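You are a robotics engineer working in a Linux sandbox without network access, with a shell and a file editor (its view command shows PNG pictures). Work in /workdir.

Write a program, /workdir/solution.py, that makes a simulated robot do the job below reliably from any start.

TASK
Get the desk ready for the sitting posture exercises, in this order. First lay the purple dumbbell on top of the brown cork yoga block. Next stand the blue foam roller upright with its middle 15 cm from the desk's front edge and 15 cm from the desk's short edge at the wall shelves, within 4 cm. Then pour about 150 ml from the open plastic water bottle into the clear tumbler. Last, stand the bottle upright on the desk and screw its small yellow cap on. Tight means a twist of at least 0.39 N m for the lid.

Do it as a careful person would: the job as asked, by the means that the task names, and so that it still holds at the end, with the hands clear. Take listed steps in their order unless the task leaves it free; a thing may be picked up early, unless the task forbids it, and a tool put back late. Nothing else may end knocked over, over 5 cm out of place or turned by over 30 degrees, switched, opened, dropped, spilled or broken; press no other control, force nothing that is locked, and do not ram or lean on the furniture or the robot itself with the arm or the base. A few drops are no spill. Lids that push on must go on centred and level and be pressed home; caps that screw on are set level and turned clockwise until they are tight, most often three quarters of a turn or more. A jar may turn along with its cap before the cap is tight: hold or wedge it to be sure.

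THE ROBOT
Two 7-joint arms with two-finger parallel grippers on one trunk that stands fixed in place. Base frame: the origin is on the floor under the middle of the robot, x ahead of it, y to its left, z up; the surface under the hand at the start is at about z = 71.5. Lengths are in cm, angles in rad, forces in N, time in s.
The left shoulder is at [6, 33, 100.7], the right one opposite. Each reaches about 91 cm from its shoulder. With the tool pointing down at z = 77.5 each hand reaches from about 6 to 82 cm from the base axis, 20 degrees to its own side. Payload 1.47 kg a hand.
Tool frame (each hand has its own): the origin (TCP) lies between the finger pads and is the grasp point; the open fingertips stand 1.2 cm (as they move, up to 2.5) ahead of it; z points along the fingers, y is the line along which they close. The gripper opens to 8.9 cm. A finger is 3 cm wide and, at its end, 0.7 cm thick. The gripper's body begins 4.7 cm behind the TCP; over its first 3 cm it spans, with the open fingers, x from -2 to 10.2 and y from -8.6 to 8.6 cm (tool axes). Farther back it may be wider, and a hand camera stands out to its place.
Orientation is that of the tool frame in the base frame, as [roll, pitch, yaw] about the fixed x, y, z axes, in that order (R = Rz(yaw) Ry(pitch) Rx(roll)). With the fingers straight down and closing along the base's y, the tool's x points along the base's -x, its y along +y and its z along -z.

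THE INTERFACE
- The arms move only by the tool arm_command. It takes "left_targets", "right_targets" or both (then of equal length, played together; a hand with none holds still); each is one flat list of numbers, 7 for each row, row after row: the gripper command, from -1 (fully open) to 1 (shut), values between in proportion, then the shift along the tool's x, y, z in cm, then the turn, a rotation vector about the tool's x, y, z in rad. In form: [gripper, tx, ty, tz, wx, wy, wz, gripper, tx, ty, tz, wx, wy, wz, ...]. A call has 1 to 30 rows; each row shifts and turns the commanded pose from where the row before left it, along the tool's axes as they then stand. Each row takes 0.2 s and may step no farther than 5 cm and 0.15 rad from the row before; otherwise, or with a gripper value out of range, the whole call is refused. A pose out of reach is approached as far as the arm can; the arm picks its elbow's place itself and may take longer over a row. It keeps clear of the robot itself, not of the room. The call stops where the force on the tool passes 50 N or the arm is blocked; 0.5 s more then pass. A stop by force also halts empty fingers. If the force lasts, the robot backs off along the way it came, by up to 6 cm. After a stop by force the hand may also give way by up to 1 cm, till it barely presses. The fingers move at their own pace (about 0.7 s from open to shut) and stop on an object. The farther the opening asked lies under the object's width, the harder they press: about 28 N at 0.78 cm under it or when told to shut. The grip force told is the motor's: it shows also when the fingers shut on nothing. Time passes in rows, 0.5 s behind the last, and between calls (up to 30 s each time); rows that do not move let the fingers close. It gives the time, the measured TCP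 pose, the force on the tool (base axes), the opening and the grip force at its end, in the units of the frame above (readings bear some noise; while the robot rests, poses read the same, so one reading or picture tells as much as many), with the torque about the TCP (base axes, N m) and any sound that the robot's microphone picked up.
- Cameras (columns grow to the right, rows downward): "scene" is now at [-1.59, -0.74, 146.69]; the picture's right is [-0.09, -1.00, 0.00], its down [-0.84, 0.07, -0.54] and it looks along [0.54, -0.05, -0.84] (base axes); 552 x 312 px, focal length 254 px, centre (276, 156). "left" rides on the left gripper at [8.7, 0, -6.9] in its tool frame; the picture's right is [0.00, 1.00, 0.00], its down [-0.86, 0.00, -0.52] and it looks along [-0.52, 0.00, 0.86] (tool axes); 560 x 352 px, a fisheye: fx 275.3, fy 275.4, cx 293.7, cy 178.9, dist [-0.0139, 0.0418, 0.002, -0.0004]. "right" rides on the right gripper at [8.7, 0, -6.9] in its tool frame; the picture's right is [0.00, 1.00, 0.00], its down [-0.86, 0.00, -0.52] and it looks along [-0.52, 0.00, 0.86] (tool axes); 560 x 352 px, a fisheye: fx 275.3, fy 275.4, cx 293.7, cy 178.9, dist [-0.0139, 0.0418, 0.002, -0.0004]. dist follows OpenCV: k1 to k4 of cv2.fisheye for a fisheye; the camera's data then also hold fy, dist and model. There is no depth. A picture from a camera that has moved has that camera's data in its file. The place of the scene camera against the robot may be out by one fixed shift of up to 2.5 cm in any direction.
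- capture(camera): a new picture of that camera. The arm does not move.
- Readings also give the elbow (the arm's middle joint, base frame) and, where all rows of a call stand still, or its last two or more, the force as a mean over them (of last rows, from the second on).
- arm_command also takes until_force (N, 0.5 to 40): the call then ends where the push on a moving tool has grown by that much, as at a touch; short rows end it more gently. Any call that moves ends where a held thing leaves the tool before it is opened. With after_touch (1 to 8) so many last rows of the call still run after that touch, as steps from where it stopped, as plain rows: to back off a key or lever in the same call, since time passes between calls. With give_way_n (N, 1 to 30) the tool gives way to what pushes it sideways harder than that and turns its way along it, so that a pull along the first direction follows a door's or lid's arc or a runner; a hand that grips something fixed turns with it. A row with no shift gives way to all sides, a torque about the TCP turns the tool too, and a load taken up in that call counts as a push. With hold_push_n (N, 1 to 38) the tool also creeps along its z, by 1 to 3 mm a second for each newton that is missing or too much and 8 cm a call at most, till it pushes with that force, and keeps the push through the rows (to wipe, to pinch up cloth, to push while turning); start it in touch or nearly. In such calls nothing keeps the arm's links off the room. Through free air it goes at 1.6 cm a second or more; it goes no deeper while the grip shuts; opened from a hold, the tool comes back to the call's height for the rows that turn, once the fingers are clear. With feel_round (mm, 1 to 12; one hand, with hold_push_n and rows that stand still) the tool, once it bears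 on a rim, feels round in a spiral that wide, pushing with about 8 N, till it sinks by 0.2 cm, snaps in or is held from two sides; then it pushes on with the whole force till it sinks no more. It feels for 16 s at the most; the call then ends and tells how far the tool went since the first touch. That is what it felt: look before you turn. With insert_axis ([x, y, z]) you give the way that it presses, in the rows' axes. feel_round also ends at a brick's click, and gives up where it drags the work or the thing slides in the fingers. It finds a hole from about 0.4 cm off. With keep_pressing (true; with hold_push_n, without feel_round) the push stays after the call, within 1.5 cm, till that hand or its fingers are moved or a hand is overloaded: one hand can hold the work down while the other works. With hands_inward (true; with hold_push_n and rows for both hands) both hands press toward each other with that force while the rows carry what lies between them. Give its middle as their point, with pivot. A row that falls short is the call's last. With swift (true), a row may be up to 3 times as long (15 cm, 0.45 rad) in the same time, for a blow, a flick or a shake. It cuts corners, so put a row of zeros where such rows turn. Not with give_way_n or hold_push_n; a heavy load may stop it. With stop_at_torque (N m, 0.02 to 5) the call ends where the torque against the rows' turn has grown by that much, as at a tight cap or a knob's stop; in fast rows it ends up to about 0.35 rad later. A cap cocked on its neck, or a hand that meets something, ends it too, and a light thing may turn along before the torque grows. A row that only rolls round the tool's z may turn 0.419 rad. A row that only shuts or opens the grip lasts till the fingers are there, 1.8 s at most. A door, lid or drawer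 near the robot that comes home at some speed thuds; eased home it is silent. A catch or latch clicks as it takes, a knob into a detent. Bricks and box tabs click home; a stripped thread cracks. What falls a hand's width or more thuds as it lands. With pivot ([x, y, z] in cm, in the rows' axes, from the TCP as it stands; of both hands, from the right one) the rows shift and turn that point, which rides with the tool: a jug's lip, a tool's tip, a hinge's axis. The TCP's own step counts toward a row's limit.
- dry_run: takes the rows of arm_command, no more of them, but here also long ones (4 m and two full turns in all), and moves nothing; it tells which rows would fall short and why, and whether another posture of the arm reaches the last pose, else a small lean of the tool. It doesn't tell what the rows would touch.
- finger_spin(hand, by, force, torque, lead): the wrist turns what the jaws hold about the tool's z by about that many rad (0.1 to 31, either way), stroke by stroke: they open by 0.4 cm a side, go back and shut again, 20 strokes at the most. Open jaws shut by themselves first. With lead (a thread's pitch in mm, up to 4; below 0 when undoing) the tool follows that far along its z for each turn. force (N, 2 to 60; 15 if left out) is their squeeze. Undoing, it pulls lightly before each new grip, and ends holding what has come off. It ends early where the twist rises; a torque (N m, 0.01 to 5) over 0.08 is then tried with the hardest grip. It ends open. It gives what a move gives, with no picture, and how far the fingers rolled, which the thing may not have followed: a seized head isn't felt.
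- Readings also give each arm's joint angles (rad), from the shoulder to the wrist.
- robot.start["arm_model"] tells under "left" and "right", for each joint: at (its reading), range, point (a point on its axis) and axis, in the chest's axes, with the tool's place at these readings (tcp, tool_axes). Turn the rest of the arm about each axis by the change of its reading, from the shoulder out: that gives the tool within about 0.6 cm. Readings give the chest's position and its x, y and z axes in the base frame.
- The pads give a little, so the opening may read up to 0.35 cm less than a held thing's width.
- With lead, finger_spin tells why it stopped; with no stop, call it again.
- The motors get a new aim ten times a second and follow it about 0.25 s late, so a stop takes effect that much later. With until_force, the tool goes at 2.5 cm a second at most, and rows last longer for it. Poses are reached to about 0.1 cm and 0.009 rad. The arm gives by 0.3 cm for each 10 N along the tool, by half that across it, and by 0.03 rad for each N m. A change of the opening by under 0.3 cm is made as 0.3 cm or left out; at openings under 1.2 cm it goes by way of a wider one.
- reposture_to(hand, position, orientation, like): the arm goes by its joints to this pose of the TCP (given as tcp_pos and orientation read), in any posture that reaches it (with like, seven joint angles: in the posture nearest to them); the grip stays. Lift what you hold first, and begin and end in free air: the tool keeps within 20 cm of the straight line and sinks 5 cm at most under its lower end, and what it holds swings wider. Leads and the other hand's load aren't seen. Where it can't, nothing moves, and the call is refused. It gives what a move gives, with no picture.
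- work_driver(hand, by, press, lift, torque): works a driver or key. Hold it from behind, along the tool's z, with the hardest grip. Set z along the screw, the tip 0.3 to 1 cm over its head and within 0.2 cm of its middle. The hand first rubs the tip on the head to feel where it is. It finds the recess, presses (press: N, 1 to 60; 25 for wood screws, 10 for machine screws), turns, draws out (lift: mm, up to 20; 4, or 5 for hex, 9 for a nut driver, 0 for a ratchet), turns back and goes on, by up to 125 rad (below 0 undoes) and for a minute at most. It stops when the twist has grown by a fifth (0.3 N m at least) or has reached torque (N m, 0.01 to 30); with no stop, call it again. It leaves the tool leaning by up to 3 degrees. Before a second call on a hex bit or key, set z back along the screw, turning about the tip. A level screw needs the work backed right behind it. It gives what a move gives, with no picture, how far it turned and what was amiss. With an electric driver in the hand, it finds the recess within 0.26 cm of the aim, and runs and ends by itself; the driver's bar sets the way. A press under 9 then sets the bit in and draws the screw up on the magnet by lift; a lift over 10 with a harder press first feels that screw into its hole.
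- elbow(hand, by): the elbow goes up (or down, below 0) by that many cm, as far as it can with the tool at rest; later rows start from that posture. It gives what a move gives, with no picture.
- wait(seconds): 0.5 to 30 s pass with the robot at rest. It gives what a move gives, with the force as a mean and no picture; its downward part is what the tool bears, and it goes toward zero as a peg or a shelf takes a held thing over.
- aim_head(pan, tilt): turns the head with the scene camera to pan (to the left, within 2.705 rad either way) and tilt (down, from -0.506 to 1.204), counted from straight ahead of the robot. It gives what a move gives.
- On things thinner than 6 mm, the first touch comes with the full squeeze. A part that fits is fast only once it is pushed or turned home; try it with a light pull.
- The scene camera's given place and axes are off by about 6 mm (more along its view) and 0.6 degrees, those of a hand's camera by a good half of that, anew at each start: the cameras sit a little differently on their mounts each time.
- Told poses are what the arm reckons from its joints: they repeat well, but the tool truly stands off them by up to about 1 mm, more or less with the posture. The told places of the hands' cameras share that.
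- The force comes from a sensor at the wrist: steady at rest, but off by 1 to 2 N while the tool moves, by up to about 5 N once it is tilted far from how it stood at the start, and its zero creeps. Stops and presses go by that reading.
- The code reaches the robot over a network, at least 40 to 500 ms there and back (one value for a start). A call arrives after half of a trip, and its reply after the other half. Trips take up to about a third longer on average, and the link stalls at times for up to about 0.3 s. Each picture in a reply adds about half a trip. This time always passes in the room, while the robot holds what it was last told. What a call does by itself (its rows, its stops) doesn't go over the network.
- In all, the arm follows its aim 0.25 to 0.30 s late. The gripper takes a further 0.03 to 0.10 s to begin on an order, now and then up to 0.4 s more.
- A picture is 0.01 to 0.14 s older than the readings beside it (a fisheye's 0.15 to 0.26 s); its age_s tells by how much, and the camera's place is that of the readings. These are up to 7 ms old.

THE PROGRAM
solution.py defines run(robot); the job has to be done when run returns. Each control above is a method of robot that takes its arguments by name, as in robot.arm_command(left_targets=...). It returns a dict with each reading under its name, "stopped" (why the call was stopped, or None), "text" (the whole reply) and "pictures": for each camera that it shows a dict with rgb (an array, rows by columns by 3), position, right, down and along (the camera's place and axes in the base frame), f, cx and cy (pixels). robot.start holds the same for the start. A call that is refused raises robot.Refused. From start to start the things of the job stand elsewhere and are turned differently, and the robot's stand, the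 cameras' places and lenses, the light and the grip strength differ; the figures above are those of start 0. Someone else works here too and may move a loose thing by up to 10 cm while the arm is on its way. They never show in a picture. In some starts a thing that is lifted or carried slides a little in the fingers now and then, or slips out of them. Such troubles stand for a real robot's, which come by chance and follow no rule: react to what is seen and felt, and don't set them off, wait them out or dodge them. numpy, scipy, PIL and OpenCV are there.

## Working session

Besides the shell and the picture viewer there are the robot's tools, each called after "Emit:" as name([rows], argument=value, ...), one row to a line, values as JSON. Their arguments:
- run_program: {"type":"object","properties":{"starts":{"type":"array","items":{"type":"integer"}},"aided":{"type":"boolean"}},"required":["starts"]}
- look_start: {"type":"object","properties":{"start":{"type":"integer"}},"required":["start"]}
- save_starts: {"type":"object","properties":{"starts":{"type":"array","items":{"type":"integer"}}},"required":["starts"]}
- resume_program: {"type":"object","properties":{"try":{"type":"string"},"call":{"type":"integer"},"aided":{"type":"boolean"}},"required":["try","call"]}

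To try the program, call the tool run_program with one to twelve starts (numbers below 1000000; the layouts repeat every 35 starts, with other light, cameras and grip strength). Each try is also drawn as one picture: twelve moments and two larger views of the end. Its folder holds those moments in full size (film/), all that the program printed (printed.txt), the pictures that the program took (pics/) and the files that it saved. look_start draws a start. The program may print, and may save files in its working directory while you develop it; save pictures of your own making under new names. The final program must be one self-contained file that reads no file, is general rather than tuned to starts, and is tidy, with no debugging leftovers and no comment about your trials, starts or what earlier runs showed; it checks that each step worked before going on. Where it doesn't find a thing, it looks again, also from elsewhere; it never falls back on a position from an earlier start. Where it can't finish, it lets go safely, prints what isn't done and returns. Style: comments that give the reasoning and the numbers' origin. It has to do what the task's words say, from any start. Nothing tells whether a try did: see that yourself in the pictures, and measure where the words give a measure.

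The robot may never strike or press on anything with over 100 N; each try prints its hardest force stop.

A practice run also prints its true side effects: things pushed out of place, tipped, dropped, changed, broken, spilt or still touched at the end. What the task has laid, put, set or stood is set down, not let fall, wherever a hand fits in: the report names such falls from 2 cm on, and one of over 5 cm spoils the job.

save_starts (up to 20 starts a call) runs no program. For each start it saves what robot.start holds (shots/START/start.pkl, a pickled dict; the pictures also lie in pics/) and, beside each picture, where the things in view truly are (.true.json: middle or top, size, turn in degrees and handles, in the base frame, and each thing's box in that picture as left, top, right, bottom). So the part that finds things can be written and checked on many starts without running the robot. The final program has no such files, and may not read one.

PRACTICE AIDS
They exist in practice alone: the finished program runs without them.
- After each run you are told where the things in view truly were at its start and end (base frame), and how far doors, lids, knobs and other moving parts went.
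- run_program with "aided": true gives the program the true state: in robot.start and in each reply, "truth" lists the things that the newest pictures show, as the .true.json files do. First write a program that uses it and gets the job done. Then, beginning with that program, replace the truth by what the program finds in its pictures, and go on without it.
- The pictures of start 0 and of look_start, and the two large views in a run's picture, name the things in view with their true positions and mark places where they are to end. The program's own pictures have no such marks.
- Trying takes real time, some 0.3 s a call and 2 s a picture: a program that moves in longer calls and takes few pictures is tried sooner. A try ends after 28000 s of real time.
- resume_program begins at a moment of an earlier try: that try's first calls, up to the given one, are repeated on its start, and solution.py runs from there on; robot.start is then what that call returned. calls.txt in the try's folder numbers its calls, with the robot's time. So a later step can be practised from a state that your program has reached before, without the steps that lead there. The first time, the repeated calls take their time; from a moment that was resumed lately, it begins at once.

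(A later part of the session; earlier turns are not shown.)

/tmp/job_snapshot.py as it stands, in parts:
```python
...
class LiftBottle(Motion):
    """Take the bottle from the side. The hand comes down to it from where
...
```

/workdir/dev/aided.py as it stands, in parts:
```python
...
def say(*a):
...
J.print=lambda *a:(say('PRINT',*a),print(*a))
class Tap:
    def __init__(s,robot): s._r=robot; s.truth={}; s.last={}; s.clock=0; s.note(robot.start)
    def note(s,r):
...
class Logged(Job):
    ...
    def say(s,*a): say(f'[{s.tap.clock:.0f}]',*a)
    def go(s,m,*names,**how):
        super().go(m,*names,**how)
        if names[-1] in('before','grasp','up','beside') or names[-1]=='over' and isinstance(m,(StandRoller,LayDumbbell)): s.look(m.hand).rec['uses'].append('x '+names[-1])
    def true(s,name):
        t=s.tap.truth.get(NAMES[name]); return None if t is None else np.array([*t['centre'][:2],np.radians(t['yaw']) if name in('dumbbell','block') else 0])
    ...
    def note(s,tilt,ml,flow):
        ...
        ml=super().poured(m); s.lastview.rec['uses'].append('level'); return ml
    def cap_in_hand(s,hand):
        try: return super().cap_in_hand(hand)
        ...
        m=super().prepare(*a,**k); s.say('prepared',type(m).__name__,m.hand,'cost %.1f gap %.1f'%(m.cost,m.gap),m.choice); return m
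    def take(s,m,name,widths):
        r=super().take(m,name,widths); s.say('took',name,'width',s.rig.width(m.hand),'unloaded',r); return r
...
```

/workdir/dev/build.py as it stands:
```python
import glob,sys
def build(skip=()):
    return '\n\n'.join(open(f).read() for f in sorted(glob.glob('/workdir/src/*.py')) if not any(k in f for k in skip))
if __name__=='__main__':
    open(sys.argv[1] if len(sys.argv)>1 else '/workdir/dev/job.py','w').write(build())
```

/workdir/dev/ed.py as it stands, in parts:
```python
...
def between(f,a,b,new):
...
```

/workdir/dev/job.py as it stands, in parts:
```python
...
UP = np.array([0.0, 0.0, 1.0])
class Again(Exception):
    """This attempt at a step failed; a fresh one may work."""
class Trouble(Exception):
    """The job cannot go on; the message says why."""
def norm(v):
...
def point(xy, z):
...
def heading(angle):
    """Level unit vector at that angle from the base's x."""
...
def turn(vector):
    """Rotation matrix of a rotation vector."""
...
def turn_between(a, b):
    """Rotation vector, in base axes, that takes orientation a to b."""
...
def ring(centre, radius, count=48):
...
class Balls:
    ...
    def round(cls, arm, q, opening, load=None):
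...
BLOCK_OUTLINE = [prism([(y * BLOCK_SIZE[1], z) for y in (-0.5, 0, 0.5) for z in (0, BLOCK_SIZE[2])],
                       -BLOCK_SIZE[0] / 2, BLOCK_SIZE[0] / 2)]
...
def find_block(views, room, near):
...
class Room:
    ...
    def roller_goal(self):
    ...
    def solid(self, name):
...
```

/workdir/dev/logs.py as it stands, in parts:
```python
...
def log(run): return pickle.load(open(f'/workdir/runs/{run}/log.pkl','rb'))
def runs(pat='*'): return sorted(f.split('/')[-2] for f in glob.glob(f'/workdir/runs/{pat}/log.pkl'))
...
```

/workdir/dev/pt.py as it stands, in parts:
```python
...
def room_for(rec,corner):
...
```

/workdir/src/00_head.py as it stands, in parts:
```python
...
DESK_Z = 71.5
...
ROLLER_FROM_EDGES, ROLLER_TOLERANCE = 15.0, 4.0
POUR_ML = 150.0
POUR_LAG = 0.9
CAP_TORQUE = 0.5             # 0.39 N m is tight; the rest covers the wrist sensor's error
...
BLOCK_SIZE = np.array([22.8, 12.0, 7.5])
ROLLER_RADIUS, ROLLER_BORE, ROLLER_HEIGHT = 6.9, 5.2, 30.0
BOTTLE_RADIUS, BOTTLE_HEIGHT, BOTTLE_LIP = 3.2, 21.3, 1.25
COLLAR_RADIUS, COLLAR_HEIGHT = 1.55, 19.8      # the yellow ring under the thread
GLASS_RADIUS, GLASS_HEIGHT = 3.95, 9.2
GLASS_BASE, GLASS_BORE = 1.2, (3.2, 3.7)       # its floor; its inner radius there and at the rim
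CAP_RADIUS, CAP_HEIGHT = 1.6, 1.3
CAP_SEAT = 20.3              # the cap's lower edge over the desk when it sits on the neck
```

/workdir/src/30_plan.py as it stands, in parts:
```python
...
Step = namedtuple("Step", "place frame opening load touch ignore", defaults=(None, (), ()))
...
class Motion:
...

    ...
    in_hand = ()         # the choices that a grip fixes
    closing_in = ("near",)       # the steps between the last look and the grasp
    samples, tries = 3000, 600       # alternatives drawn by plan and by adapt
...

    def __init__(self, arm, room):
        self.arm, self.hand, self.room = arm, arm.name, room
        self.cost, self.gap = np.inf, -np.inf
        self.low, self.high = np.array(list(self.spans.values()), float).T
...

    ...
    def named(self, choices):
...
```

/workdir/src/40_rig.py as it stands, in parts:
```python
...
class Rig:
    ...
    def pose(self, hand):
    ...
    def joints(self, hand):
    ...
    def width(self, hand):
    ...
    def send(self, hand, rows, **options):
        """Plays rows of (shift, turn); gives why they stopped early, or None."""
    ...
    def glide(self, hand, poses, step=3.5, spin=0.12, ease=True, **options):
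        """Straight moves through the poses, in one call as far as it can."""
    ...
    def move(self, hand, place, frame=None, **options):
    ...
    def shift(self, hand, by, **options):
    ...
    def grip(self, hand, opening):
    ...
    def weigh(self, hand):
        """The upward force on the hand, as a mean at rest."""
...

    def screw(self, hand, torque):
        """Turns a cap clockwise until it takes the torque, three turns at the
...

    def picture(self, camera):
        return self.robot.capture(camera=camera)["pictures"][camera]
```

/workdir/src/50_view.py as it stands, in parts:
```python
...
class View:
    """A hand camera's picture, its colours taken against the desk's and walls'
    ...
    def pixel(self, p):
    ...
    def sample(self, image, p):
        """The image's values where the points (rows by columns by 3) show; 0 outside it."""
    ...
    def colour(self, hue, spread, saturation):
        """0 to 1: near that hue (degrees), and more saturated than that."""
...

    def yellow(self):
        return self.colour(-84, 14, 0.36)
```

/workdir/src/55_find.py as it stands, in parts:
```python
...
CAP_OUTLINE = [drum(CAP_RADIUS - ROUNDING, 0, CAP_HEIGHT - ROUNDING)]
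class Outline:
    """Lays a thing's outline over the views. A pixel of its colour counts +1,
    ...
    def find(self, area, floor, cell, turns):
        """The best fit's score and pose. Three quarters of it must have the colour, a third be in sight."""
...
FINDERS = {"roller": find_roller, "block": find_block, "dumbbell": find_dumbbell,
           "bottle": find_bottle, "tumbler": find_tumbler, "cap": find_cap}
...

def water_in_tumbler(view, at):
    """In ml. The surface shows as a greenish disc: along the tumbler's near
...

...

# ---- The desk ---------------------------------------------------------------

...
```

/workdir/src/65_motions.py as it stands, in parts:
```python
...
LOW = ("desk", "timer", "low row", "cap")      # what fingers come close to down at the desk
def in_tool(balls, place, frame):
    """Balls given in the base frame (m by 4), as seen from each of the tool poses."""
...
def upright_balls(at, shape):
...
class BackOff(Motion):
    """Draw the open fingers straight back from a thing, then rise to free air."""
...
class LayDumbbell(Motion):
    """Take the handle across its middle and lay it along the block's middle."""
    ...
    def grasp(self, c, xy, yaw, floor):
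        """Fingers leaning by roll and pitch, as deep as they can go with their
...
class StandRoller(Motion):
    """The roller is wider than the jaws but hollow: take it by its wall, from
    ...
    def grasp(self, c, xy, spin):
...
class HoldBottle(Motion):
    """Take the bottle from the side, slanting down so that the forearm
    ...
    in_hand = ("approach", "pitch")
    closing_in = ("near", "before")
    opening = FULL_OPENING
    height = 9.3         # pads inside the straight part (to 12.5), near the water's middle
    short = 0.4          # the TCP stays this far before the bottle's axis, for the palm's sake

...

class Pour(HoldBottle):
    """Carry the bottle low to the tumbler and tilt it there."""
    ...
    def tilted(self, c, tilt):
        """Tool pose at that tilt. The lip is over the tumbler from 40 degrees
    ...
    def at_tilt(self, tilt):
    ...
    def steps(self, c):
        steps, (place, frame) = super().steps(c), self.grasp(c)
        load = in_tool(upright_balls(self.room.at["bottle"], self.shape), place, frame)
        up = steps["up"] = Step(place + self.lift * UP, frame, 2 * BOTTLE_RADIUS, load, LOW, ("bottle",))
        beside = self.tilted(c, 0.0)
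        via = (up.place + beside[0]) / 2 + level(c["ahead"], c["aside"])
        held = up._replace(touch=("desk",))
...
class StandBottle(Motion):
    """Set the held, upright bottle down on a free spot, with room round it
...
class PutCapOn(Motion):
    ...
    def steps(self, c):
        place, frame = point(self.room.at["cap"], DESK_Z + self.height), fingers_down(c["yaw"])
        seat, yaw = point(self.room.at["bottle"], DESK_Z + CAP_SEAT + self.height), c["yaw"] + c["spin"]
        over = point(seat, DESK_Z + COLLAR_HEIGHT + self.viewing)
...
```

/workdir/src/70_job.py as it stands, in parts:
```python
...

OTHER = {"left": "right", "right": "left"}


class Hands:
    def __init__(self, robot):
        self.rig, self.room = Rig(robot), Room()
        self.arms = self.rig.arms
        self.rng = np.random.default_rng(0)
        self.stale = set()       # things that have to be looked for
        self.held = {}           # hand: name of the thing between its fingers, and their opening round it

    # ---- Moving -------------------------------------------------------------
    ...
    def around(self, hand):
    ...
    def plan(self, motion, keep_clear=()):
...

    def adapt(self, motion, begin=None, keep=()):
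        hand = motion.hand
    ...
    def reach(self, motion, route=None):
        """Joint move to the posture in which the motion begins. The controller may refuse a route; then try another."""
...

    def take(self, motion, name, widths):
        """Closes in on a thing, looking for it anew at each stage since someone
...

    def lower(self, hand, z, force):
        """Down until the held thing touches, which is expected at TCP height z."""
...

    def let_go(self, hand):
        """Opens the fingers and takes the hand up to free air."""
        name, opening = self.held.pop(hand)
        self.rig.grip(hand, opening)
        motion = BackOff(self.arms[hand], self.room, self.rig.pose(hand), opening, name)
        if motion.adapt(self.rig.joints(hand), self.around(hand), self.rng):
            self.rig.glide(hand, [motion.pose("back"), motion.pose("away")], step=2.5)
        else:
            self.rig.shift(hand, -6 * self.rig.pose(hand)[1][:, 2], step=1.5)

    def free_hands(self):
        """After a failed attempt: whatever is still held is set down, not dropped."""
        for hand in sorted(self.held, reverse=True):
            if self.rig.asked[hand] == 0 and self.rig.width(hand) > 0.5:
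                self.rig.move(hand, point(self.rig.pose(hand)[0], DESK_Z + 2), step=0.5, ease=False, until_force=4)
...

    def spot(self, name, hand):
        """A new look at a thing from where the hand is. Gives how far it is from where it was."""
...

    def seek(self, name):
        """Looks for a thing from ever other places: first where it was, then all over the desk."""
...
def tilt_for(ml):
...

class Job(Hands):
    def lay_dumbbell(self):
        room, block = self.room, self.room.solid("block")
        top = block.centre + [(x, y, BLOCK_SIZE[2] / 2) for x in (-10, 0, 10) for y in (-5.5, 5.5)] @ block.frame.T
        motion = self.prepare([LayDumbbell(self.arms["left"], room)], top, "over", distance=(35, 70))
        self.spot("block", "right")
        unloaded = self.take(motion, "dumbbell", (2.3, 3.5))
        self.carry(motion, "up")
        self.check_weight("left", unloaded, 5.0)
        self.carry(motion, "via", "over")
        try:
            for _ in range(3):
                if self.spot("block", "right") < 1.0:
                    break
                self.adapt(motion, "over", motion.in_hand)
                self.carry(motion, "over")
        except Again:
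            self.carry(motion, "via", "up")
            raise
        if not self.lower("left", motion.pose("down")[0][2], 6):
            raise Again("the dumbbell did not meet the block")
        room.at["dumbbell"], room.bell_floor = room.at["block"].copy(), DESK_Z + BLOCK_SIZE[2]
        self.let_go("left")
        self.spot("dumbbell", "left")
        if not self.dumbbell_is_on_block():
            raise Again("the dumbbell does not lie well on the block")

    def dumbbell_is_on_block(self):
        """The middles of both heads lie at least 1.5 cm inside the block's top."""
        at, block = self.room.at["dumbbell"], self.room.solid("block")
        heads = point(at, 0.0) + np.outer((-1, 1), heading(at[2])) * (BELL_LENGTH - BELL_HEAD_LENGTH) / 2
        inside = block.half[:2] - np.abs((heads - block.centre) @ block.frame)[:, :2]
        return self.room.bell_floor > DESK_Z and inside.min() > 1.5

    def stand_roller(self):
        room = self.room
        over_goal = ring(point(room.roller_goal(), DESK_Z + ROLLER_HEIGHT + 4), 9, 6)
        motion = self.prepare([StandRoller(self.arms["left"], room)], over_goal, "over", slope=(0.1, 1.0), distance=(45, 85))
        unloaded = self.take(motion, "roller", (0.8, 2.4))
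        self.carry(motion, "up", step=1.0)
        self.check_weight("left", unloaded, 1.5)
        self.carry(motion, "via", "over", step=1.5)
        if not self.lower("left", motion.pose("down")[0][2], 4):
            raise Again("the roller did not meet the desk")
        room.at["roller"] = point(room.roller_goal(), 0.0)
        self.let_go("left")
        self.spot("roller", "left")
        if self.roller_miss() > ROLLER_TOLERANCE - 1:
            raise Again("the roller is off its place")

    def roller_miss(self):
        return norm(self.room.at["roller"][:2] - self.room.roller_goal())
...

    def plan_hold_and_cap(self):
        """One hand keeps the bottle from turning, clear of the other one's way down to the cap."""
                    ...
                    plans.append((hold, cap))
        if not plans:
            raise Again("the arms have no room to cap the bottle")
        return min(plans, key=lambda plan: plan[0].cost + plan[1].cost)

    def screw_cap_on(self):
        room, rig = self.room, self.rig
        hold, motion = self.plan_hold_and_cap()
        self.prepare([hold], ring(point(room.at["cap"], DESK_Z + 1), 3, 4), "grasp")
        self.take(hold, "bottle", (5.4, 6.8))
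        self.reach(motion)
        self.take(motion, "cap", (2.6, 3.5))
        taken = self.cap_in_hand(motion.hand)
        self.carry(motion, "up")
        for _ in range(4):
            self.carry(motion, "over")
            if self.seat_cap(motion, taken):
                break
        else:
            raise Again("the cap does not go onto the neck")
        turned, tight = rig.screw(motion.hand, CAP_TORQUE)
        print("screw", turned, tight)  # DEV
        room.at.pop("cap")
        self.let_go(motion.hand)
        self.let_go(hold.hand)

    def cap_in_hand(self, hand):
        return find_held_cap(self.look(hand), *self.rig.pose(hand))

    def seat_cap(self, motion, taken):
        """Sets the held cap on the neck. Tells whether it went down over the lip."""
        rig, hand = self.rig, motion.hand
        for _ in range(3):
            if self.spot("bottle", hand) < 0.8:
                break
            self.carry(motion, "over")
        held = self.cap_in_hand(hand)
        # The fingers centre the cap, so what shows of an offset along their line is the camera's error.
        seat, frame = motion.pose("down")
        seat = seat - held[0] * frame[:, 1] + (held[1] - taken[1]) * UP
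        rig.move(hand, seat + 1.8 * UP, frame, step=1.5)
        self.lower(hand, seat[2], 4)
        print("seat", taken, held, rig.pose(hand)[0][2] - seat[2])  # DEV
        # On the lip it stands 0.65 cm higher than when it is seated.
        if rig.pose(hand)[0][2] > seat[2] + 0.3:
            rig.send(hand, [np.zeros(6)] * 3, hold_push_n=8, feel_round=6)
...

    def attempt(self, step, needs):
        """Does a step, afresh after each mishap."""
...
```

View /workdir/tmp/a.png

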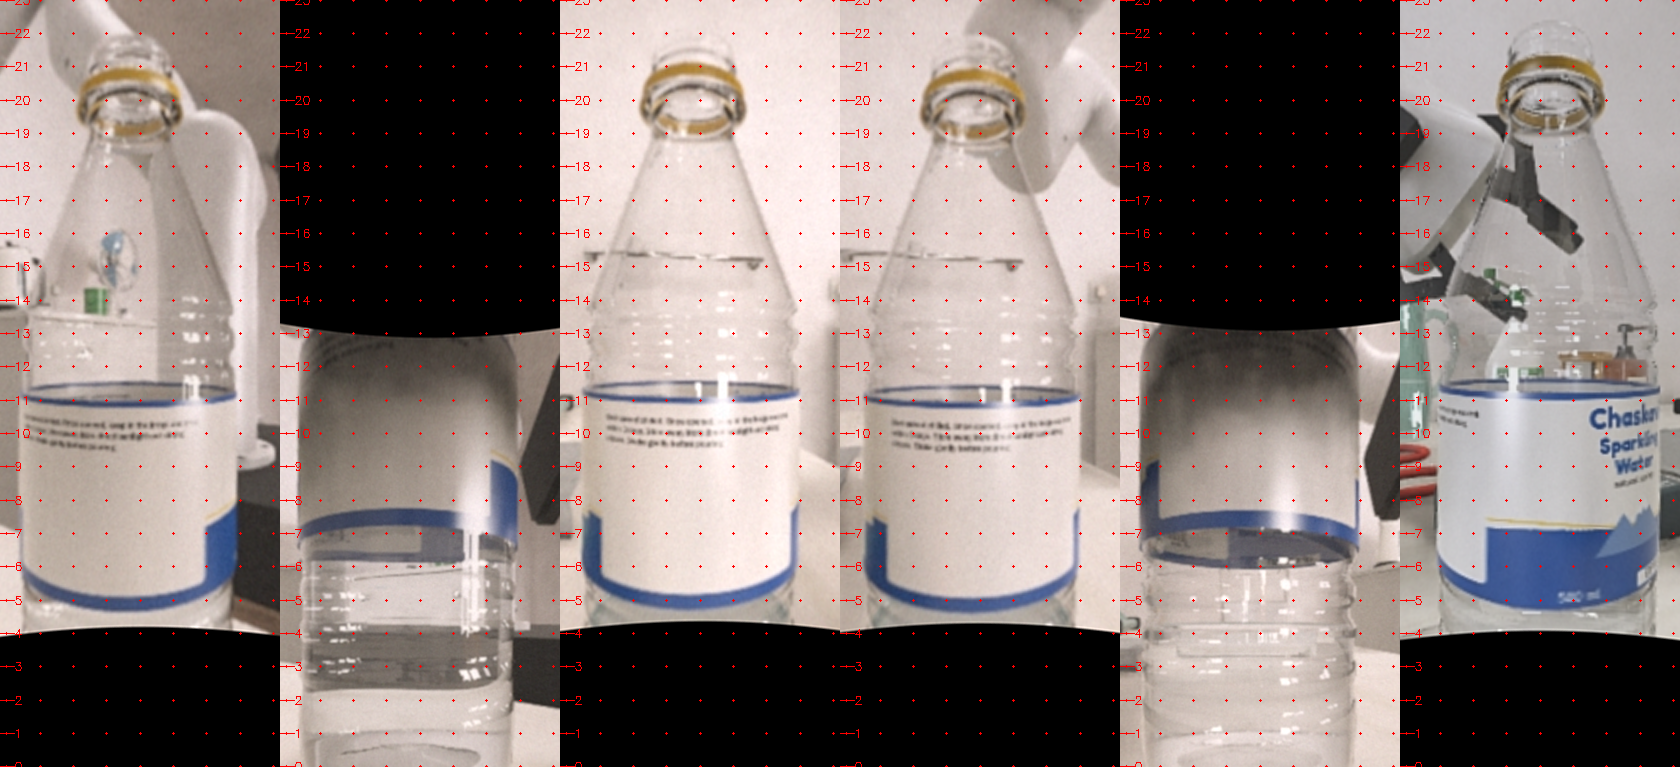

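```bash
cd /workdir; python3 - <<'E'
import sys; sys.path.insert(0,'dev'); from ed import *
f='src/00_head.py'
sub(f,"1.55, 19.8 ","1.55, 20.05")
sub(f,"CAP_SEAT = 20.3              # the cap's lower edge over the desk when it sits on the neck\n","CAP_SINK = 0.65              # how far the cap goes down over the lip before it is turned\n")
f='src/55_find.py'
between(f,"def water_in_tumbler(view, at):","# ---- The desk",'''def near_wall(view, at, z, radius):
    """Points on the side of an upright vessel that faces the camera: a row for each height z."""
    facing = np.arctan2(*(view.position[:2] - at[:2])[::-1]) + np.linspace(-0.9, 0.9, 50)
    return point(at, DESK_Z + z)[:, None] + np.reshape(radius, (-1, 1, 1)) * heading(facing)


def water_in_tumbler(view, at):
    """In ml. The surface shows as a greenish disc: along the tumbler's near
    wall its edge is a level step down in redness. The first 25 ml are too faint."""
    z = np.arange(GLASS_BASE - 0.5, GLASS_HEIGHT - 0.6, 0.04)
    radius = np.interp(z, (GLASS_BASE, GLASS_HEIGHT), GLASS_BORE)
    redness = view.sample(view.redness, near_wall(view, at, z, radius)).mean(1)
    drop = -ndimage.gaussian_filter1d(redness, 4, order=1, mode="nearest") / 0.04
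    view.level = (z[np.argmax(drop)], drop.max())  # DEV
    if drop.max() < 0.025:
        return 0.0
    return float(np.sum(np.pi * radius ** 2 * 0.04 * ((z > GLASS_BASE) & (z <= z[np.argmax(drop)]))))


class Label:
    """The blue band round the foot of the bottle's label, seen from the hand
    that grips it. While the bottle keeps its place there, the band keeps its pixels."""

    def __init__(self, view, at):
        self.z = np.arange(2.0, 9.0, 0.05)
        self.pixels = np.float32(view.pixel(near_wall(view, at, self.z, BOTTLE_RADIUS)))
        self.first = self.height(view)

    def height(self, view):
        band = cv2.remap(np.float32(view.label_blue()), self.pixels, None, cv2.INTER_LINEAR).mean(1)
        view.band = band  # DEV
        if band.max() < 0.5:
            raise Again("the bottle is not between the fingers")
        return self.z[np.argmax(band > 0.7 * band.max())]

    def slide(self, view):
        return self.first - self.height(view)


def find_held_cap(view, place, frame):
    """Where the cap shows between the fingers: the tool's y and z of its middle."""
    y, z = np.meshgrid(np.arange(-2.4, 2.41, 0.04), np.arange(-1.0, 6.3, 0.04))
    cap = view.sample(view.colour(-76, 22, 0.4), place + y[..., None] * frame[:, 1] + z[..., None] * frame[:, 2])
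    patches = ndimage.label(ndimage.binary_opening(cap > 0.5, iterations=3))[0]
    largest = patches == 1 + np.argmax(np.bincount(patches.ravel(), minlength=2)[1:])
    if largest.mean() < 0.1:
        raise Again("the cap is not in the fingers")
    return np.array([y[largest].mean(), z[largest].mean()])


''')
sub('src/50_view.py',"    def yellow(self):","    def label_blue(self):\n        return self.colour(122, 20, 0.4)\n\n    def yellow(self):")
f='src/65_motions.py'
sub(f,'''    closing_in = ("near", "before")\n''','''    closing_in = ("before", "grasp")\n''')
sub('src/30_plan.py','''    closing_in = ("near",)       # the steps between the last look and the grasp''','''    closing_in = ("grasp",)      # the steps after "near" that bring the fingers round the thing''')
sub(f,"    short = 0.4 ","    short = 0.9 ")
between(f,"class Pour(HoldBottle):","    def __init__(self, arm, room):\n        super().__init__(arm, room)\n        self.mouth",'''class LiftBottle(HoldBottle):
    lift = 3.0
    shape = ((2.6, 3.3), (6, 3.3), (9, 3.3), (12, 3.3), (15, 2.7), (17.5, 1.9), (20, 1.7))     # heights and radii

    def steps(self, c):
        place, frame = self.grasp(c)
        load = in_tool(upright_balls(self.room.at["bottle"], self.shape), place, frame)
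        return {**super().steps(c), "up": Step(place + self.lift * UP, frame, 2 * BOTTLE_RADIUS, load, LOW, ("bottle",))}


class Pour(LiftBottle):
    """Carry the bottle low to the tumbler and tilt it there."""

    spans = {**HoldBottle.spans, "spin": (-1.3, 1.3), "toward": (-2.0, 2.0), "ahead": (-12, 12), "aside": (-12, 12)}
    samples = 10000
    steepest = np.radians(99)        # leaves about 20 ml in the bottle

''')
sub(f,'''        steps, (place, frame) = super().steps(c), self.grasp(c)
        load = in_tool(upright_balls(self.room.at["bottle"], self.shape), place, frame)
        up = steps["up"] = Step(place + self.lift * UP, frame, 2 * BOTTLE_RADIUS, load, LOW, ("bottle",))
        beside = self.tilted(c, 0.0)
''','''        steps = super().steps(c)
        up, beside = steps["up"], self.tilted(c, 0.0)
''')
sub(f,"DESK_Z + CAP_SEAT + self.height)","DESK_Z + BOTTLE_HEIGHT - CAP_SINK + self.height)")
f='src/70_job.py'
sub(f,'''OTHER = {"left": "right", "right": "left"}
''','''OTHER = {"left": "right", "right": "left"}

# What the fingers' opening may read on each thing (cm); the roller's foam gives most.
GRIP_WIDTHS = {"dumbbell": (2.3, 3.5), "roller": (0.8, 2.4), "bottle": (5.4, 6.8), "cap": (2.6, 3.5)}
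LEAST_WEIGHT = {"dumbbell": 6.5, "roller": 4.2}      # two thirds of what they weigh, N

Grip = namedtuple("Grip", "name opening unloaded", defaults=(None,))     # unloaded: the force before the lift
''')
sub(f,"        self.held = {}           # hand: name of the thing between its fingers, and their opening round it\n","""        self.held = {}           # the Grip of each hand that has a thing between its fingers
        self.label = None        # on the bottle, while that is held
        self.slid = 0.0          # how far the bottle has slid down in the fingers
""")
between(f,"    def take(self, motion, name, widths):","    def lower(self",'''    def take(self, motion, name):
        """Closes in on a thing and grips it. Someone may move it at any time, so each stage ends with a look."""
        hand = motion.hand
        self.rig.grip(hand, motion.opening)
        self.spot(name, self.look(hand))
        for _ in range(3):
            self.adapt(motion)
            self.go(motion, "hover", "near")
            if self.spot(name, self.look(hand)) < 1.2:
                break
            self.rig.shift(hand, 8 * UP)
        else:
            raise Again(f"the {name} does not stay where it is seen")
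        self.adapt(motion, "near", motion.in_hand)
        self.go(motion, "near")
        self.held[hand] = Grip(name, motion.opening)
        for stage in motion.closing_in:
            # 5 N is well over the 1 to 2 N that the sensor is off while moving.
            self.go(motion, stage, step=1.0, until_force=5)
            if (name, stage) == ("bottle", "grasp"):     # the collar is out of sight here
                Label(self.look(hand), self.room.at[name])
            elif self.moved(name, self.look(hand)) is not False:
                raise Again(f"the {name} is no longer where it was")
        self.held[hand] = Grip(name, motion.opening, self.rig.weigh(hand))
        self.rig.grip(hand, 0.0)
        self.check_width(hand)
        if name == "bottle":
            self.label = Label(self.look(hand), self.room.at[name])

    def carry(self, motion, *names, step=2.5, stride=99.0, meanwhile=None):
        """A thing that slides down to the desk still fills the fingers, and
        would be dragged over: so the hand stops every stride cm to make sure."""
        hand = motion.hand
        for name in names:
            (place, frame), (goal, goal_frame) = self.rig.pose(hand), motion.pose(name)
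            count = int(norm(goal - place) / stride) + 1
            for share in np.arange(1, count + 1) / count:
                stopped = self.rig.move(hand, place + share * (goal - place),
                                        turn(share * turn_between(frame, goal_frame)) @ frame, step=step, spin=0.1)
                if stopped:
                    raise Again(stopped)
                self.check_grip(hand)
                if meanwhile:
                    meanwhile()

    def check_width(self, hand):
        name = self.held[hand].name
        if not GRIP_WIDTHS[name][0] < self.rig.width(hand) < GRIP_WIDTHS[name][1]:
            raise Again(f"the fingers are not on the {name}")

    def weight(self, hand):
        return self.held[hand].unloaded - self.rig.weigh(hand)

    def check_grip(self, hand):
        name = self.held[hand].name
        self.check_width(hand)
        if name in LEAST_WEIGHT and self.weight(hand) < LEAST_WEIGHT[name]:
            raise Again(f"the hand does not bear the {name}")
        if name == "bottle":     # too light for the wrist's sensor, which is off by 0.4 N after each move
            self.slid = self.label.slide(self.look(hand))
            if self.slid > LiftBottle.lift - 1:
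                raise Again("the bottle has slid down in the fingers")

''')
between(f,"    def let_go(self, hand):","    def free_hands",'''    def let_go(self, hand):
        """Opens the fingers and takes the hand up to free air. Gives a look from on the way."""
        name, opening, _ = self.held.pop(hand)
        self.rig.grip(hand, opening)
        place, frame = self.rig.pose(hand)
        motion = BackOff(self.arms[hand], self.room, (place, frame), opening, name)
        planned = motion.adapt(self.rig.joints(hand), self.around(hand), self.rng)
        self.rig.move(hand, motion.pose("back")[0] if planned else place - 6 * frame[:, 2], step=1.5)
        view = self.look(hand)
        if planned:
            self.rig.move(hand, motion.pose("away")[0])
        return view

''')
between(f,"    def spot(self, name, hand):","    def seek",'''    def spot(self, name, *views):
        """Finds a thing again near where it was. Gives how far from there it is."""
        old = self.room.at[name]
        if not self.sight(name, views, old):
            raise Again(f"the {name} is not in sight")
        change = self.room.at[name] - old
        return norm(change[:2]) + 5 * abs(change[2])

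    def moved(self, name, view):
        """Whether the view shows the thing elsewhere than noted; None if it does not show it."""
        at = FINDERS[name]([view], self.room, self.room.at[name])
        return None if at is None else bool(norm(at[:2] - self.room.at[name][:2]) > 1.5)

''')
between(f,"class Job(Hands):","    def dumbbell_is_on_block",'''class Job(Hands):
    def __init__(self, robot):
        super().__init__(robot)
        self.tilt = 0.0          # of the bottle
        self.ml = 0.0            # in the tumbler

    def lay_dumbbell(self):
        if self.dumbbell_is_on_block():
            return
        room, block = self.room, self.room.solid("block")
        top = block.centre + [(x, y, BLOCK_SIZE[2] / 2) for x in (-10, 0, 10) for y in (-5.5, 5.5)] @ block.frame.T
        motion = self.prepare([LayDumbbell(self.arms["left"], room)], top, "over", distance=(35, 70))
        self.take(motion, "dumbbell")
        self.carry(motion, "up", "via", "over")
        try:
            for _ in range(3):
                if self.spot("block", self.look("left"), self.look("right")) < 1.2:
                    break
                self.adapt(motion, "over", motion.in_hand)
                self.carry(motion, "over")
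        except Again:
            self.carry(motion, "via", "up")
            raise
        if not self.lower("left", motion.pose("down")[0][2], 6):
            raise Again("the dumbbell did not meet the block")
        room.at["dumbbell"], room.bell_floor = room.at["block"].copy(), DESK_Z + BLOCK_SIZE[2]
        view = self.let_go("left")
        self.sight("block", [view, self.look("right")], room.at["block"])
        self.spot("dumbbell", view)
        if not self.dumbbell_is_on_block():
            raise Again("the dumbbell does not lie well on the block")

''')
between(f,"    def stand_roller(self):","    def roller_miss",'''    def stand_roller(self):
        if self.roller_is_in_place():
            return
        room = self.room
        over_goal = ring(point(room.roller_goal(), DESK_Z + ROLLER_HEIGHT + 4), 9, 6)
        motion = self.prepare([StandRoller(self.arms["left"], room)], over_goal, "over", slope=(0.1, 1.0), distance=(45, 85))
        self.take(motion, "roller")
        self.carry(motion, "up", "via", "over", step=1.0, stride=4.0)
        if not self.lower("left", motion.pose("down")[0][2], 4):
            raise Again("the roller did not meet the desk")
        room.at["roller"] = point(room.roller_goal(), 0.0)
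        self.spot("roller", self.let_go("left"))
        if not self.roller_is_in_place():
            raise Again("the roller is off its place")

''')
between(f,"    def roller_miss(self):","    def plan_hold_and_cap",'''    def roller_is_in_place(self):
        """With 1 cm to spare for the cameras' error."""
        return norm(self.room.at["roller"][:2] - self.room.roller_goal()) < ROLLER_TOLERANCE - 1

    def pour(self):
        if self.ml > POUR_ML - 15:
            return
        room = self.room
        glass = np.vstack([ring(point(room.at["tumbler"], DESK_Z + z), 3.5, 6) for z in (4, GLASS_HEIGHT)])
        motion = self.prepare([Pour(arm, room) for arm in self.arms.values()], glass, "beside",
                              slope=(0.45, 0.8), distance=(28, 50))
        hand = motion.hand
        if self.spot("tumbler", self.look(OTHER[hand])) > 3.0:
            raise Again("the tumbler has been moved")
        self.take(motion, "bottle")
        self.carry(motion, "up", step=1.0)
        # The empty bottle weighs about 0.2 N, 100 ml of water 0.98 N.
        fill = (self.weight(hand) - 0.2) / 0.0098
        self.watch_tumbler(motion)
        self.adapt(motion, "via", motion.in_hand)
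        self.carry(motion, "via", "beside", step=2.0, stride=5.0, meanwhile=lambda: self.watch_tumbler(motion))
        try:
            for tilt in (0.0, 0.6, 1.0):     # the fullest bottle begins to run at 1.2 rad
                motion.mouth = BOTTLE_HEIGHT - motion.height - self.slid
                self.tilt_to(motion, tilt)
                self.check_grip(hand)
                self.watch_tumbler(motion)
            self.meter(motion, fill)
        finally:
            self.tilt_to(motion, 0.0)
        self.stand_bottle(hand)

    def tilt_to(self, motion, tilt, spin=0.07):
        count = int(abs(tilt - self.tilt) / 0.12) + 1
        poses = [motion.at_tilt(t) for t in np.linspace(self.tilt, tilt, count + 1)[1:]]
        self.tilt = tilt
        return self.rig.glide(motion.hand, poses, step=2.0, spin=spin, ease=False)

    def watch_tumbler(self, motion):
        view = self.look(OTHER[motion.hand])
        if self.moved("tumbler", view):
            raise Again("the tumbler has been moved")
        return view

    def poured(self, motion):
        self.ml = max(self.ml, water_in_tumbler(self.watch_tumbler(motion), self.room.at["tumbler"]))
        return self.ml

    def meter(self, motion, fill):
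        """Tilts a little further whenever the water runs too slowly, and back
        once what has run and what is still to come make the amount."""
        # The weight tells the fill to 30 ml, so this tilt is short of the first drop.
        tilt, ml = tilt_for(fill + 45), self.ml
        for _ in range(4):
            for _ in range(45):
                clock = self.rig.now["clock"]
                self.tilt_to(motion, tilt)
                before, ml = ml, self.poured(motion)
                flow = (ml - before) / (self.rig.now["clock"] - clock)
                self.note(tilt, ml, flow)  # DEV
                if ml + POUR_LAG * flow > POUR_ML - 3:
                    break
                if flow < np.interp(POUR_ML - ml, (10, 60), (4, 16)):
                    tilt = min(tilt + np.interp(POUR_ML - ml, (10, 60), (0.008, 0.02)), motion.steepest)
            self.tilt_to(motion, tilt - 0.25)
            self.rig.weigh(motion.hand)
            ml = self.poured(motion)
            self.note(tilt, ml, None)  # DEV
            if ml > POUR_ML - 10:
                return
            tilt -= 0.02
        raise Trouble(f"only {ml:.0f} ml came out of the bottle")

    def stand_bottle(self, hand):
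        motion = StandBottle(self.arms[hand], self.room, self.rig.pose(hand))
        self.adapt(motion)
        self.carry(motion, "via", "over", step=2.0, stride=6.0)
        if not self.lower(hand, motion.pose("down")[0][2], 3.5):
            raise Again("the bottle did not meet the desk")
        self.room.at["bottle"] = point(motion.spot(motion.named(motion.choice[None]))[0], 0.0)
        self.let_go(hand)

''')
sub(f,'''        if not plans:
            raise Again("the arms have no room to cap the bottle")
        return min(plans, key=lambda plan: plan[0].cost + plan[1].cost)
''','''        return min(plans, key=lambda plan: plan[0].cost + plan[1].cost, default=(None, None))
''')
between(f,"    def screw_cap_on(self):","    def attempt",'''    def screw_cap_on(self):
        room = self.room
        round_cap = ring(point(room.at["cap"], DESK_Z + 1), 3, 4)
        hold, motion = self.plan_hold_and_cap()
        if hold is None:
            lift = self.prepare([LiftBottle(arm, room) for arm in self.arms.values()], round_cap, "grasp")
            self.take(lift, "bottle")
            self.carry(lift, "up", step=1.0)
            self.stand_bottle(lift.hand)
            raise Again("the bottle had to be stood where both hands have room")
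        self.prepare([hold], round_cap, "grasp")
        self.take(hold, "bottle")
        self.reach(motion)
        self.take(motion, "cap")
        taken = self.cap_in_hand(motion.hand, self.look(motion.hand))
        self.carry(motion, "up")
        try:
            if not any(self.seat_cap(motion, taken) and self.tighten(motion.hand) for _ in range(4)):
                raise Again("the cap does not go onto the neck")
        except Again:
            self.carry(motion, "over", "up")
            raise
        room.at.pop("cap")
        self.let_go(motion.hand)
        self.let_go(hold.hand)
        if not cap_is_on(self.look(motion.hand), room.at["bottle"]):
            print("cap not seen on")  # DEV

    def cap_in_hand(self, hand, view):
        return find_held_cap(view, *self.rig.pose(hand))

    def seat_cap(self, motion, taken):
        """Sets the held cap on the neck. Tells whether it went down over the lip."""
        rig, hand = self.rig, motion.hand
        for _ in range(3):
            self.carry(motion, "over")
            view = self.look(hand)
            if self.spot("bottle", view) < 0.6:
                break
        held = self.cap_in_hand(hand, view)
        # The fingers centre the cap, so what shows of an offset along their line is the camera's error.
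        seat, frame = motion.pose("down")
        seat = seat - held[0] * frame[:, 1] + (held[1] - taken[1]) * UP
        rig.move(hand, seat + 1.6 * UP, frame, step=1.5)
        self.note_seat(hand, "above", seat, taken, held)  # DEV
        self.lower(hand, seat[2], 4)
        self.note_seat(hand, "lowered", seat, taken, held)  # DEV
        if rig.pose(hand)[0][2] > seat[2] + CAP_SINK / 2:
            rig.send(hand, [np.zeros(6)] * 3, hold_push_n=8, feel_round=6)
            self.note_seat(hand, "felt", seat, taken, held)  # DEV
        return rig.pose(hand)[0][2] < seat[2] + CAP_SINK / 2

    def tighten(self, hand):
        """A cap that is tight after less than half a turn is cocked: it is undone, to be set on anew."""
        turned = 0.0
        for _ in range(3):
            angle, tight = self.rig.screw(hand, 12.0, CAP_TORQUE)
            turned += angle
            print("screw", angle, tight, self.rig.now["stopped"])  # DEV
            if tight:
                break
        else:
            raise Trouble("the cap does not get tight")
        if turned < np.pi:
            self.rig.screw(hand, -turned - 1.0, 2 * CAP_TORQUE)
            self.rig.grip(hand, 0.0)
        return turned >= np.pi

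''')
sub('src/55_find.py',"# ---- The desk",'''def cap_is_on(view, bottle):
    area = bottle[:2] - 2, bottle[:2] + 2
    return Outline([view], View.yellow, CAP_OUTLINE).find(area, DESK_Z + BOTTLE_HEIGHT - 0.9, 0.5, False)[1] is not None


# ---- The desk''')
between('src/40_rig.py',"    def screw(self","    def picture",'''    def screw(self, hand, by, torque):
        """Turns a cap (clockwise, if by is over 0) until it takes the torque.
        Gives the angle and whether it did. 2.7 mm is a PET bottle's pitch."""
        self.now = self.robot.finger_spin(hand=hand, by=by, force=15, torque=torque, lead=float(np.copysign(2.7, by)))
        self.asked[hand] = self.width(hand)
        return abs(self.now["fingers rolled"]), "rose to the torque" in (self.now["stopped"] or "")

''')
f='dev/aided.py'
between(f,"    def go(s,m,*names,**how):","    def true(s","")
between(f,"    def cap_in_hand(s,hand):","    def adapt",'''    def cap_in_hand(s,hand,view):
        view.rec['uses'].append('held cap'); return super().cap_in_hand(hand,view)
    def note_seat(s,hand,what,seat,taken,held):
        d=''
        if s.tap.truth:
            s.look(hand).rec['uses'].append('x '+what); t=s.tap.truth; d=np.array(t['lid']['centre'])-[*t['water bottle']['centre'][:2],0]; d=(d,'tool',(d*(1,1,0))@s.rig.pose(hand)[1],t['lid']['tilt'],t['water bottle']['tilt'])
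        s.say('seat',what,'z %.2f'%(s.rig.pose(hand)[0][2]-seat[2]),taken,held,*d)
    def moved(s,name,view):
        view.rec['uses'].append(name); r=super().moved(name,view); tr=s.true(name)
        if r is not False or tr is not None and norm(tr[:2]-s.room.at[name][:2])>1.5: s.say('moved?',name,r,view.rec['i'],s.room.at[name],tr)
        return r
    def check_grip(s,hand):
        try: super().check_grip(hand)
        finally:
            if s.held[hand].name=='bottle':
                s.lastview.rec['uses'].append('label')
                if abs(s.slid-getattr(s,'slid0',0))>0.12: s.say('slid',round(s.slid,2),s.lastview.rec['i']); s.slid0=s.slid
    def weight(s,hand):
        w=super().weight(hand); s.say('weight',round(w,2),'width',s.rig.width(hand)); return w
    def many_weights(s,hand):
        w=[]
        for k in range(10): s.rig.shift(hand,0.3*UP*(-1)**k); w.append(s.rig.weigh(hand))
        return np.array(w)
    def tilt_to(s,m,tilt,**k):
        was=s.tilt; r=super().tilt_to(m,tilt,**k)
        if tilt==0 and WEIGH: w=s.many_weights(m.hand); s.say('WEIGHED',round(s.ml),'%.3f %.2f'%(w.mean(),w.std()))
        return r
''')
between(f,"    def take(s,m,name,widths):","    def lower",'''    def take(s,m,name):
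        super().take(m,name); s.say('took',name,'width',s.rig.width(m.hand),'unloaded',s.held[m.hand].unloaded,*(('label',round(s.label.first,2),round(s.lastview.band.max(),2)) if name=='bottle' else ()))
''')
sub(f,"class Tap:","WEIGH=True\nclass Tap:")
E
python3 dev/build.py; cd dev; cat > t10.py <<'E'
from logs import *; from pt import room_for
for run in runs('017*'):
    L=log(run); lab=None; hand=None
    for k,rec in enumerate(L):
        h=rec['held'].get(rec['hand'],'  ')[0]
        if rec['uses']==['x grasp'] and h!='bottle':
            at=FINDERS[h]([view(rec)],room_for(rec,rec['corner']),rec['at'][h]); print(run,k,h,None if at is None else at-true(rec,h))
        elif rec['uses']==['x over']:
            at=FINDERS['block']([view(rec)],room_for(rec,rec['corner']),rec['at']['block']); print(run,k,h,'block',None if at is None else at-true(rec,'block'))
        elif h=='bottle' and rec['uses'][:1] in(['x grasp'],['x up'],['x beside']):
            v=view(rec)
            try:
                if rec['uses']==['x grasp']: lab=Label(v,rec['at'][h])
                print(run,k,rec['uses'],lab.height(v),v.band.max(),v.band[70:100:2])
            except Again as e: print(run,k,e,v.band.max())
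        elif 'held cap' in rec['uses'] : print(run,k,find_held_cap(view(rec),*rec['poses'][rec['hand']]))
E
python3 t10.py
```

```text
017_start0 7 dumbbell [0.15 0.15 3.13]
017_start0 9 dumbbell block [ 0.52 -2.13  3.14]
017_start0 14 roller [-0.31 -0.18  0.  ]
017_start0 16 roller block [-0.06 -0.97  3.07]
017_start0 22 the bottle is not between the fingers 0.24205416Traceback (most recent call last):
  File "/workdir/dev/t10.py", line 14, in <module>
    print(run,k,rec['uses'],lab.height(v),v.band.max(),v.band[70:100:2])
                            ^^^^^^^^^^
AttributeError: 'NoneType' object has no attribute 'height'
```

```bash
cd /workdir/dev; cat > t10.py <<'E'
from logs import *; from pt import room_for
ims=[]
for run,k in (('017_start0',22),('017_start0',28),('017_start0',58),('017_start3',38),('017_start3',65)):
    rec=log(run)[k]; v=view(rec); 
    if k!=28: z=np.arange(9,4,-0.02); px=np.float32(v.pixel(near_wall(v,rec['at']['bottle'],z,BOTTLE_RADIUS)))
    def un(a): return cv2.resize(cv2.remap(a,px,None,cv2.INTER_LINEAR),(250,250))
    ims.append(np.vstack([un(v.rgb[...,::-1].copy()),cv2.cvtColor(np.uint8(255*un(np.float32(v.label_blue()))),cv2.COLOR_GRAY2BGR)]))
    s=un(v.blueness); j=s[:,90:110].mean(1).argmax(); print(run,k,rec['uses'],z[j],un(v.hue)[j,90:110].mean(),un(v.saturation)[j,90:110].mean(),un(v.light)[j,90:110].mean())
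rec=log('017_start0')[9]; v=view(rec); o=Outline([v],View.cork,BLOCK_OUTLINE); a=v.rgb[...,::-1].copy(); b=cv2.cvtColor(np.uint8((o.votes[0]+1)*127),cv2.COLOR_GRAY2BGR)
for tr,c in((true(rec,'block'),(0,0,255)),(find_block([v],room_for(rec,rec['corner']),rec['at']['block']),(0,255,0))):
    h=cv2.convexHull(np.int32(v.pixel(o.parts[0]@turn(tr[2]*UP).T+point(tr,DESK_Z))))
    for im in(a,b): cv2.polylines(im,[h],True,c,1)
ims.append(cv2.resize(np.vstack([a,b]),(400,500)))
cv2.imwrite('/workdir/tmp/a.png',np.hstack(ims))
E
python3 t10.py
```

```text
017_start0 22 ['x grasp'] 6.760000000000048 117.72709 0.3532434 0.49958277
017_start0 28 ['x beside'] 6.740000000000048 122.27582 0.46975714 0.6338084
017_start0 58 ['x grasp'] 6.760000000000048 121.56277 0.5086001 0.5969852
017_start3 38 ['x grasp'] 8.580000000000009 115.49019 0.31808692 0.73765844
017_start3 65 ['x grasp'] 6.580000000000052 119.45044 0.4619515 0.5828799
```

View /workdir/tmp/a.png

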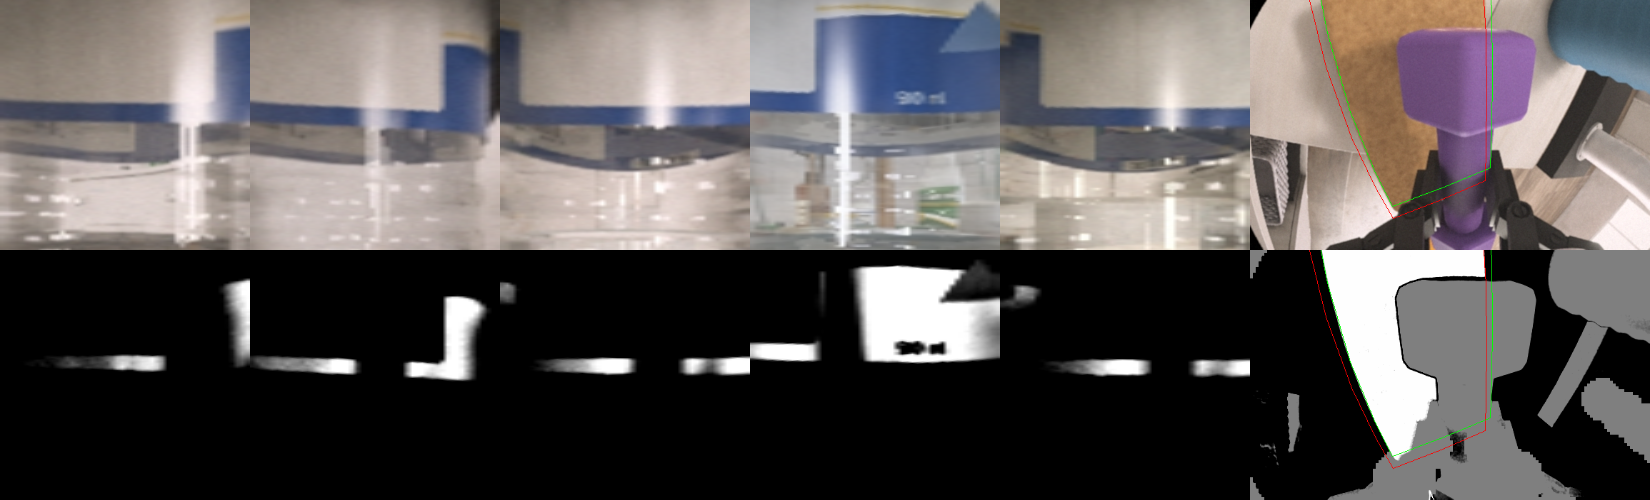

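```bash
cd /workdir; python3 - <<'E'
import sys; sys.path.insert(0,'dev'); from ed import *
f='src/55_find.py'
between(f,"        band = cv2.remap(np.float32(view.label_blue())","    def slide(self",'''        blue = np.float32(view.label_blue() * np.minimum(view.saturation, 0.5))
        band = cv2.remap(blue, self.pixels, None, cv2.INTER_LINEAR).mean(1)
        rise = band[6:] - band[:-6]      # over 0.3 cm; the far side's band shows through, but is fainter
        view.band = rise  # DEV
        if rise.max() < 0.12:
            raise Again("the bottle is not between the fingers")
        return self.z[3 + np.argmax(rise)]

''')
sub('src/50_view.py',"self.colour(122, 20, 0.4)","self.colour(120, 20, 0.2)")
f='src/70_job.py'
sub(f,'''                if self.spot("block", self.look("left"), self.look("right")) < 1.2:
                    break
''','''                surveyed = room.at["block"]
                if self.spot("block", self.look("left"), self.look("right")) < 3.0:
                    room.at["block"] = surveyed      # half hidden, it is seen less well from here
                    break
''')
sub(f,'''        view = self.let_go("left")
        self.sight("block", [view, self.look("right")], room.at["block"])
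        self.spot("dumbbell", view)
''','''        view = self.let_go("left")
        self.spot("block", view, self.look("right"))
        self.spot("dumbbell", view)
''')
E
python3 dev/build.py; cd dev; cat > t10.py <<'E'
from logs import *; from pt import room_for
for run in runs('017*'):
    L=log(run); lab=None; hand=None
    for k,rec in enumerate(L):
        h=rec['held'].get(rec['hand'],'  ')[0]
        if rec['uses']==['x grasp'] and h!='bottle':
            at=FINDERS[h]([view(rec)],room_for(rec,rec['corner']),rec['at'][h]); print(run,k,h,None if at is None else at-true(rec,h))
        elif h=='bottle' and rec['uses'][:1] in(['x grasp'],['x up'],['x beside']):
            v=view(rec)
            try:
                if rec['uses']==['x grasp']: lab=Label(v,rec['at'][h])
                print(run,k,rec['uses'],round(lab.height(v),2),v.band.max(),v.band[:np.argmax(v.band)-8].max())
            except Again as e: print(run,k,e,v.band.max())
        elif 'held cap' in rec['uses'] : print(run,k,find_held_cap(view(rec),*rec['poses'][rec['hand']]))
E
python3 t10.py
```

```text
017_start0 7 dumbbell [0.15 0.15 3.13]
017_start0 14 roller [-0.31 -0.18  0.  ]
017_start0 22 ['x grasp'] 6.65 0.27896494 2.156105e-05
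017_start0 23 ['x up'] 6.55 0.2543093 0.0
017_start0 26 ['x beside'] 6.5 0.332416 0.0
017_start0 28 ['x beside'] 6.5 0.33437133 0.0
017_start0 58 ['x grasp'] 6.55 0.3404432 0.019726811
017_start0 61 cap [-0.14  0.06  0.  ]
017_start0 62 [0.03 2.59]
017_start0 65 [0.06 2.24]
017_start0 67 [0.05 2.17]
017_start0 69 [0.07 2.18]
017_start0 71 [0.06 2.3 ]
017_start3 7 dumbbell [0.3  0.34 0.05]
017_start3 14 roller [-0.03  0.06  0.  ]
017_start3 38 ['x grasp'] 6.75 0.4087339 0.002053706
017_start3 39 ['x up'] 6.7 0.39363334 0.0029952067
017_start3 42 ['x beside'] 6.65 0.3361263 0.0
017_start3 44 ['x beside'] 6.65 0.33592868 0.0
017_start3 65 ['x grasp'] 6.5 0.33313546 0.013636784
017_start3 68 cap [ 0.11 -0.42  0.  ]
017_start3 69 [-0.33  2.37]
017_start3 72 [-0.32  2.47]
017_start3 74 [-0.31  2.53]
017_start3 76 [-0.31  2.48]
017_start3 78 [-0.29  2.46]
```

```bash
cd /workdir/dev; cat > t10.py <<'E'
from logs import *
ims=[]
for run,k in (('017_start0',61),('017_start0',62),('017_start0',63),('017_start0',65),('017_start0',67),('017_start3',68),('017_start3',69),('017_start3',70),('017_start3',72)):
    rec=log(run)[k]; v=view(rec); place,frame=rec['poses'][rec['hand']]
    y, z = np.meshgrid(np.arange(-2.4, 2.41, 0.026), np.arange(6.3,-1.0, -0.026))
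    P=place + y[..., None] * frame[:, 1] + z[..., None] * frame[:, 2]
    a=np.dstack([v.sample(v.rgb[...,c],P) for c in(2,1,0)]).astype(np.uint8); m=v.sample(v.colour(-76,22,0.4),P)
    for zz in range(-1,7): cv2.line(a,(0,int((6.3-zz)/0.026)),(20,int((6.3-zz)/0.026)),(0,0,255),1)
    ims.append(np.vstack([a,cv2.cvtColor(np.uint8(255*m),cv2.COLOR_GRAY2BGR)]))
    t=rec['truth']['lid']; print(run,k,(np.array(t['centre'])-place)@frame,t['tilt'])
cv2.imwrite('/workdir/tmp/a.png',np.hstack(ims))
E
python3 t10.py
```

```text
017_start0 61 [-0.02 -0.11  2.06] 0
017_start0 62 [-0.06 -0.02  1.97] 0
017_start0 63 [-0.09 -0.03  1.94] 0
017_start0 65 [-0.06  0.04  1.68] 0
017_start0 67 [-0.07 -0.    1.63] 1
017_start3 68 [0.2  0.21 1.99] 0
017_start3 69 [ 0.24 -0.05  1.9 ] 0
017_start3 70 [0.25 0.06 1.96] 0
017_start3 72 [ 0.25 -0.05  1.94] 0
```

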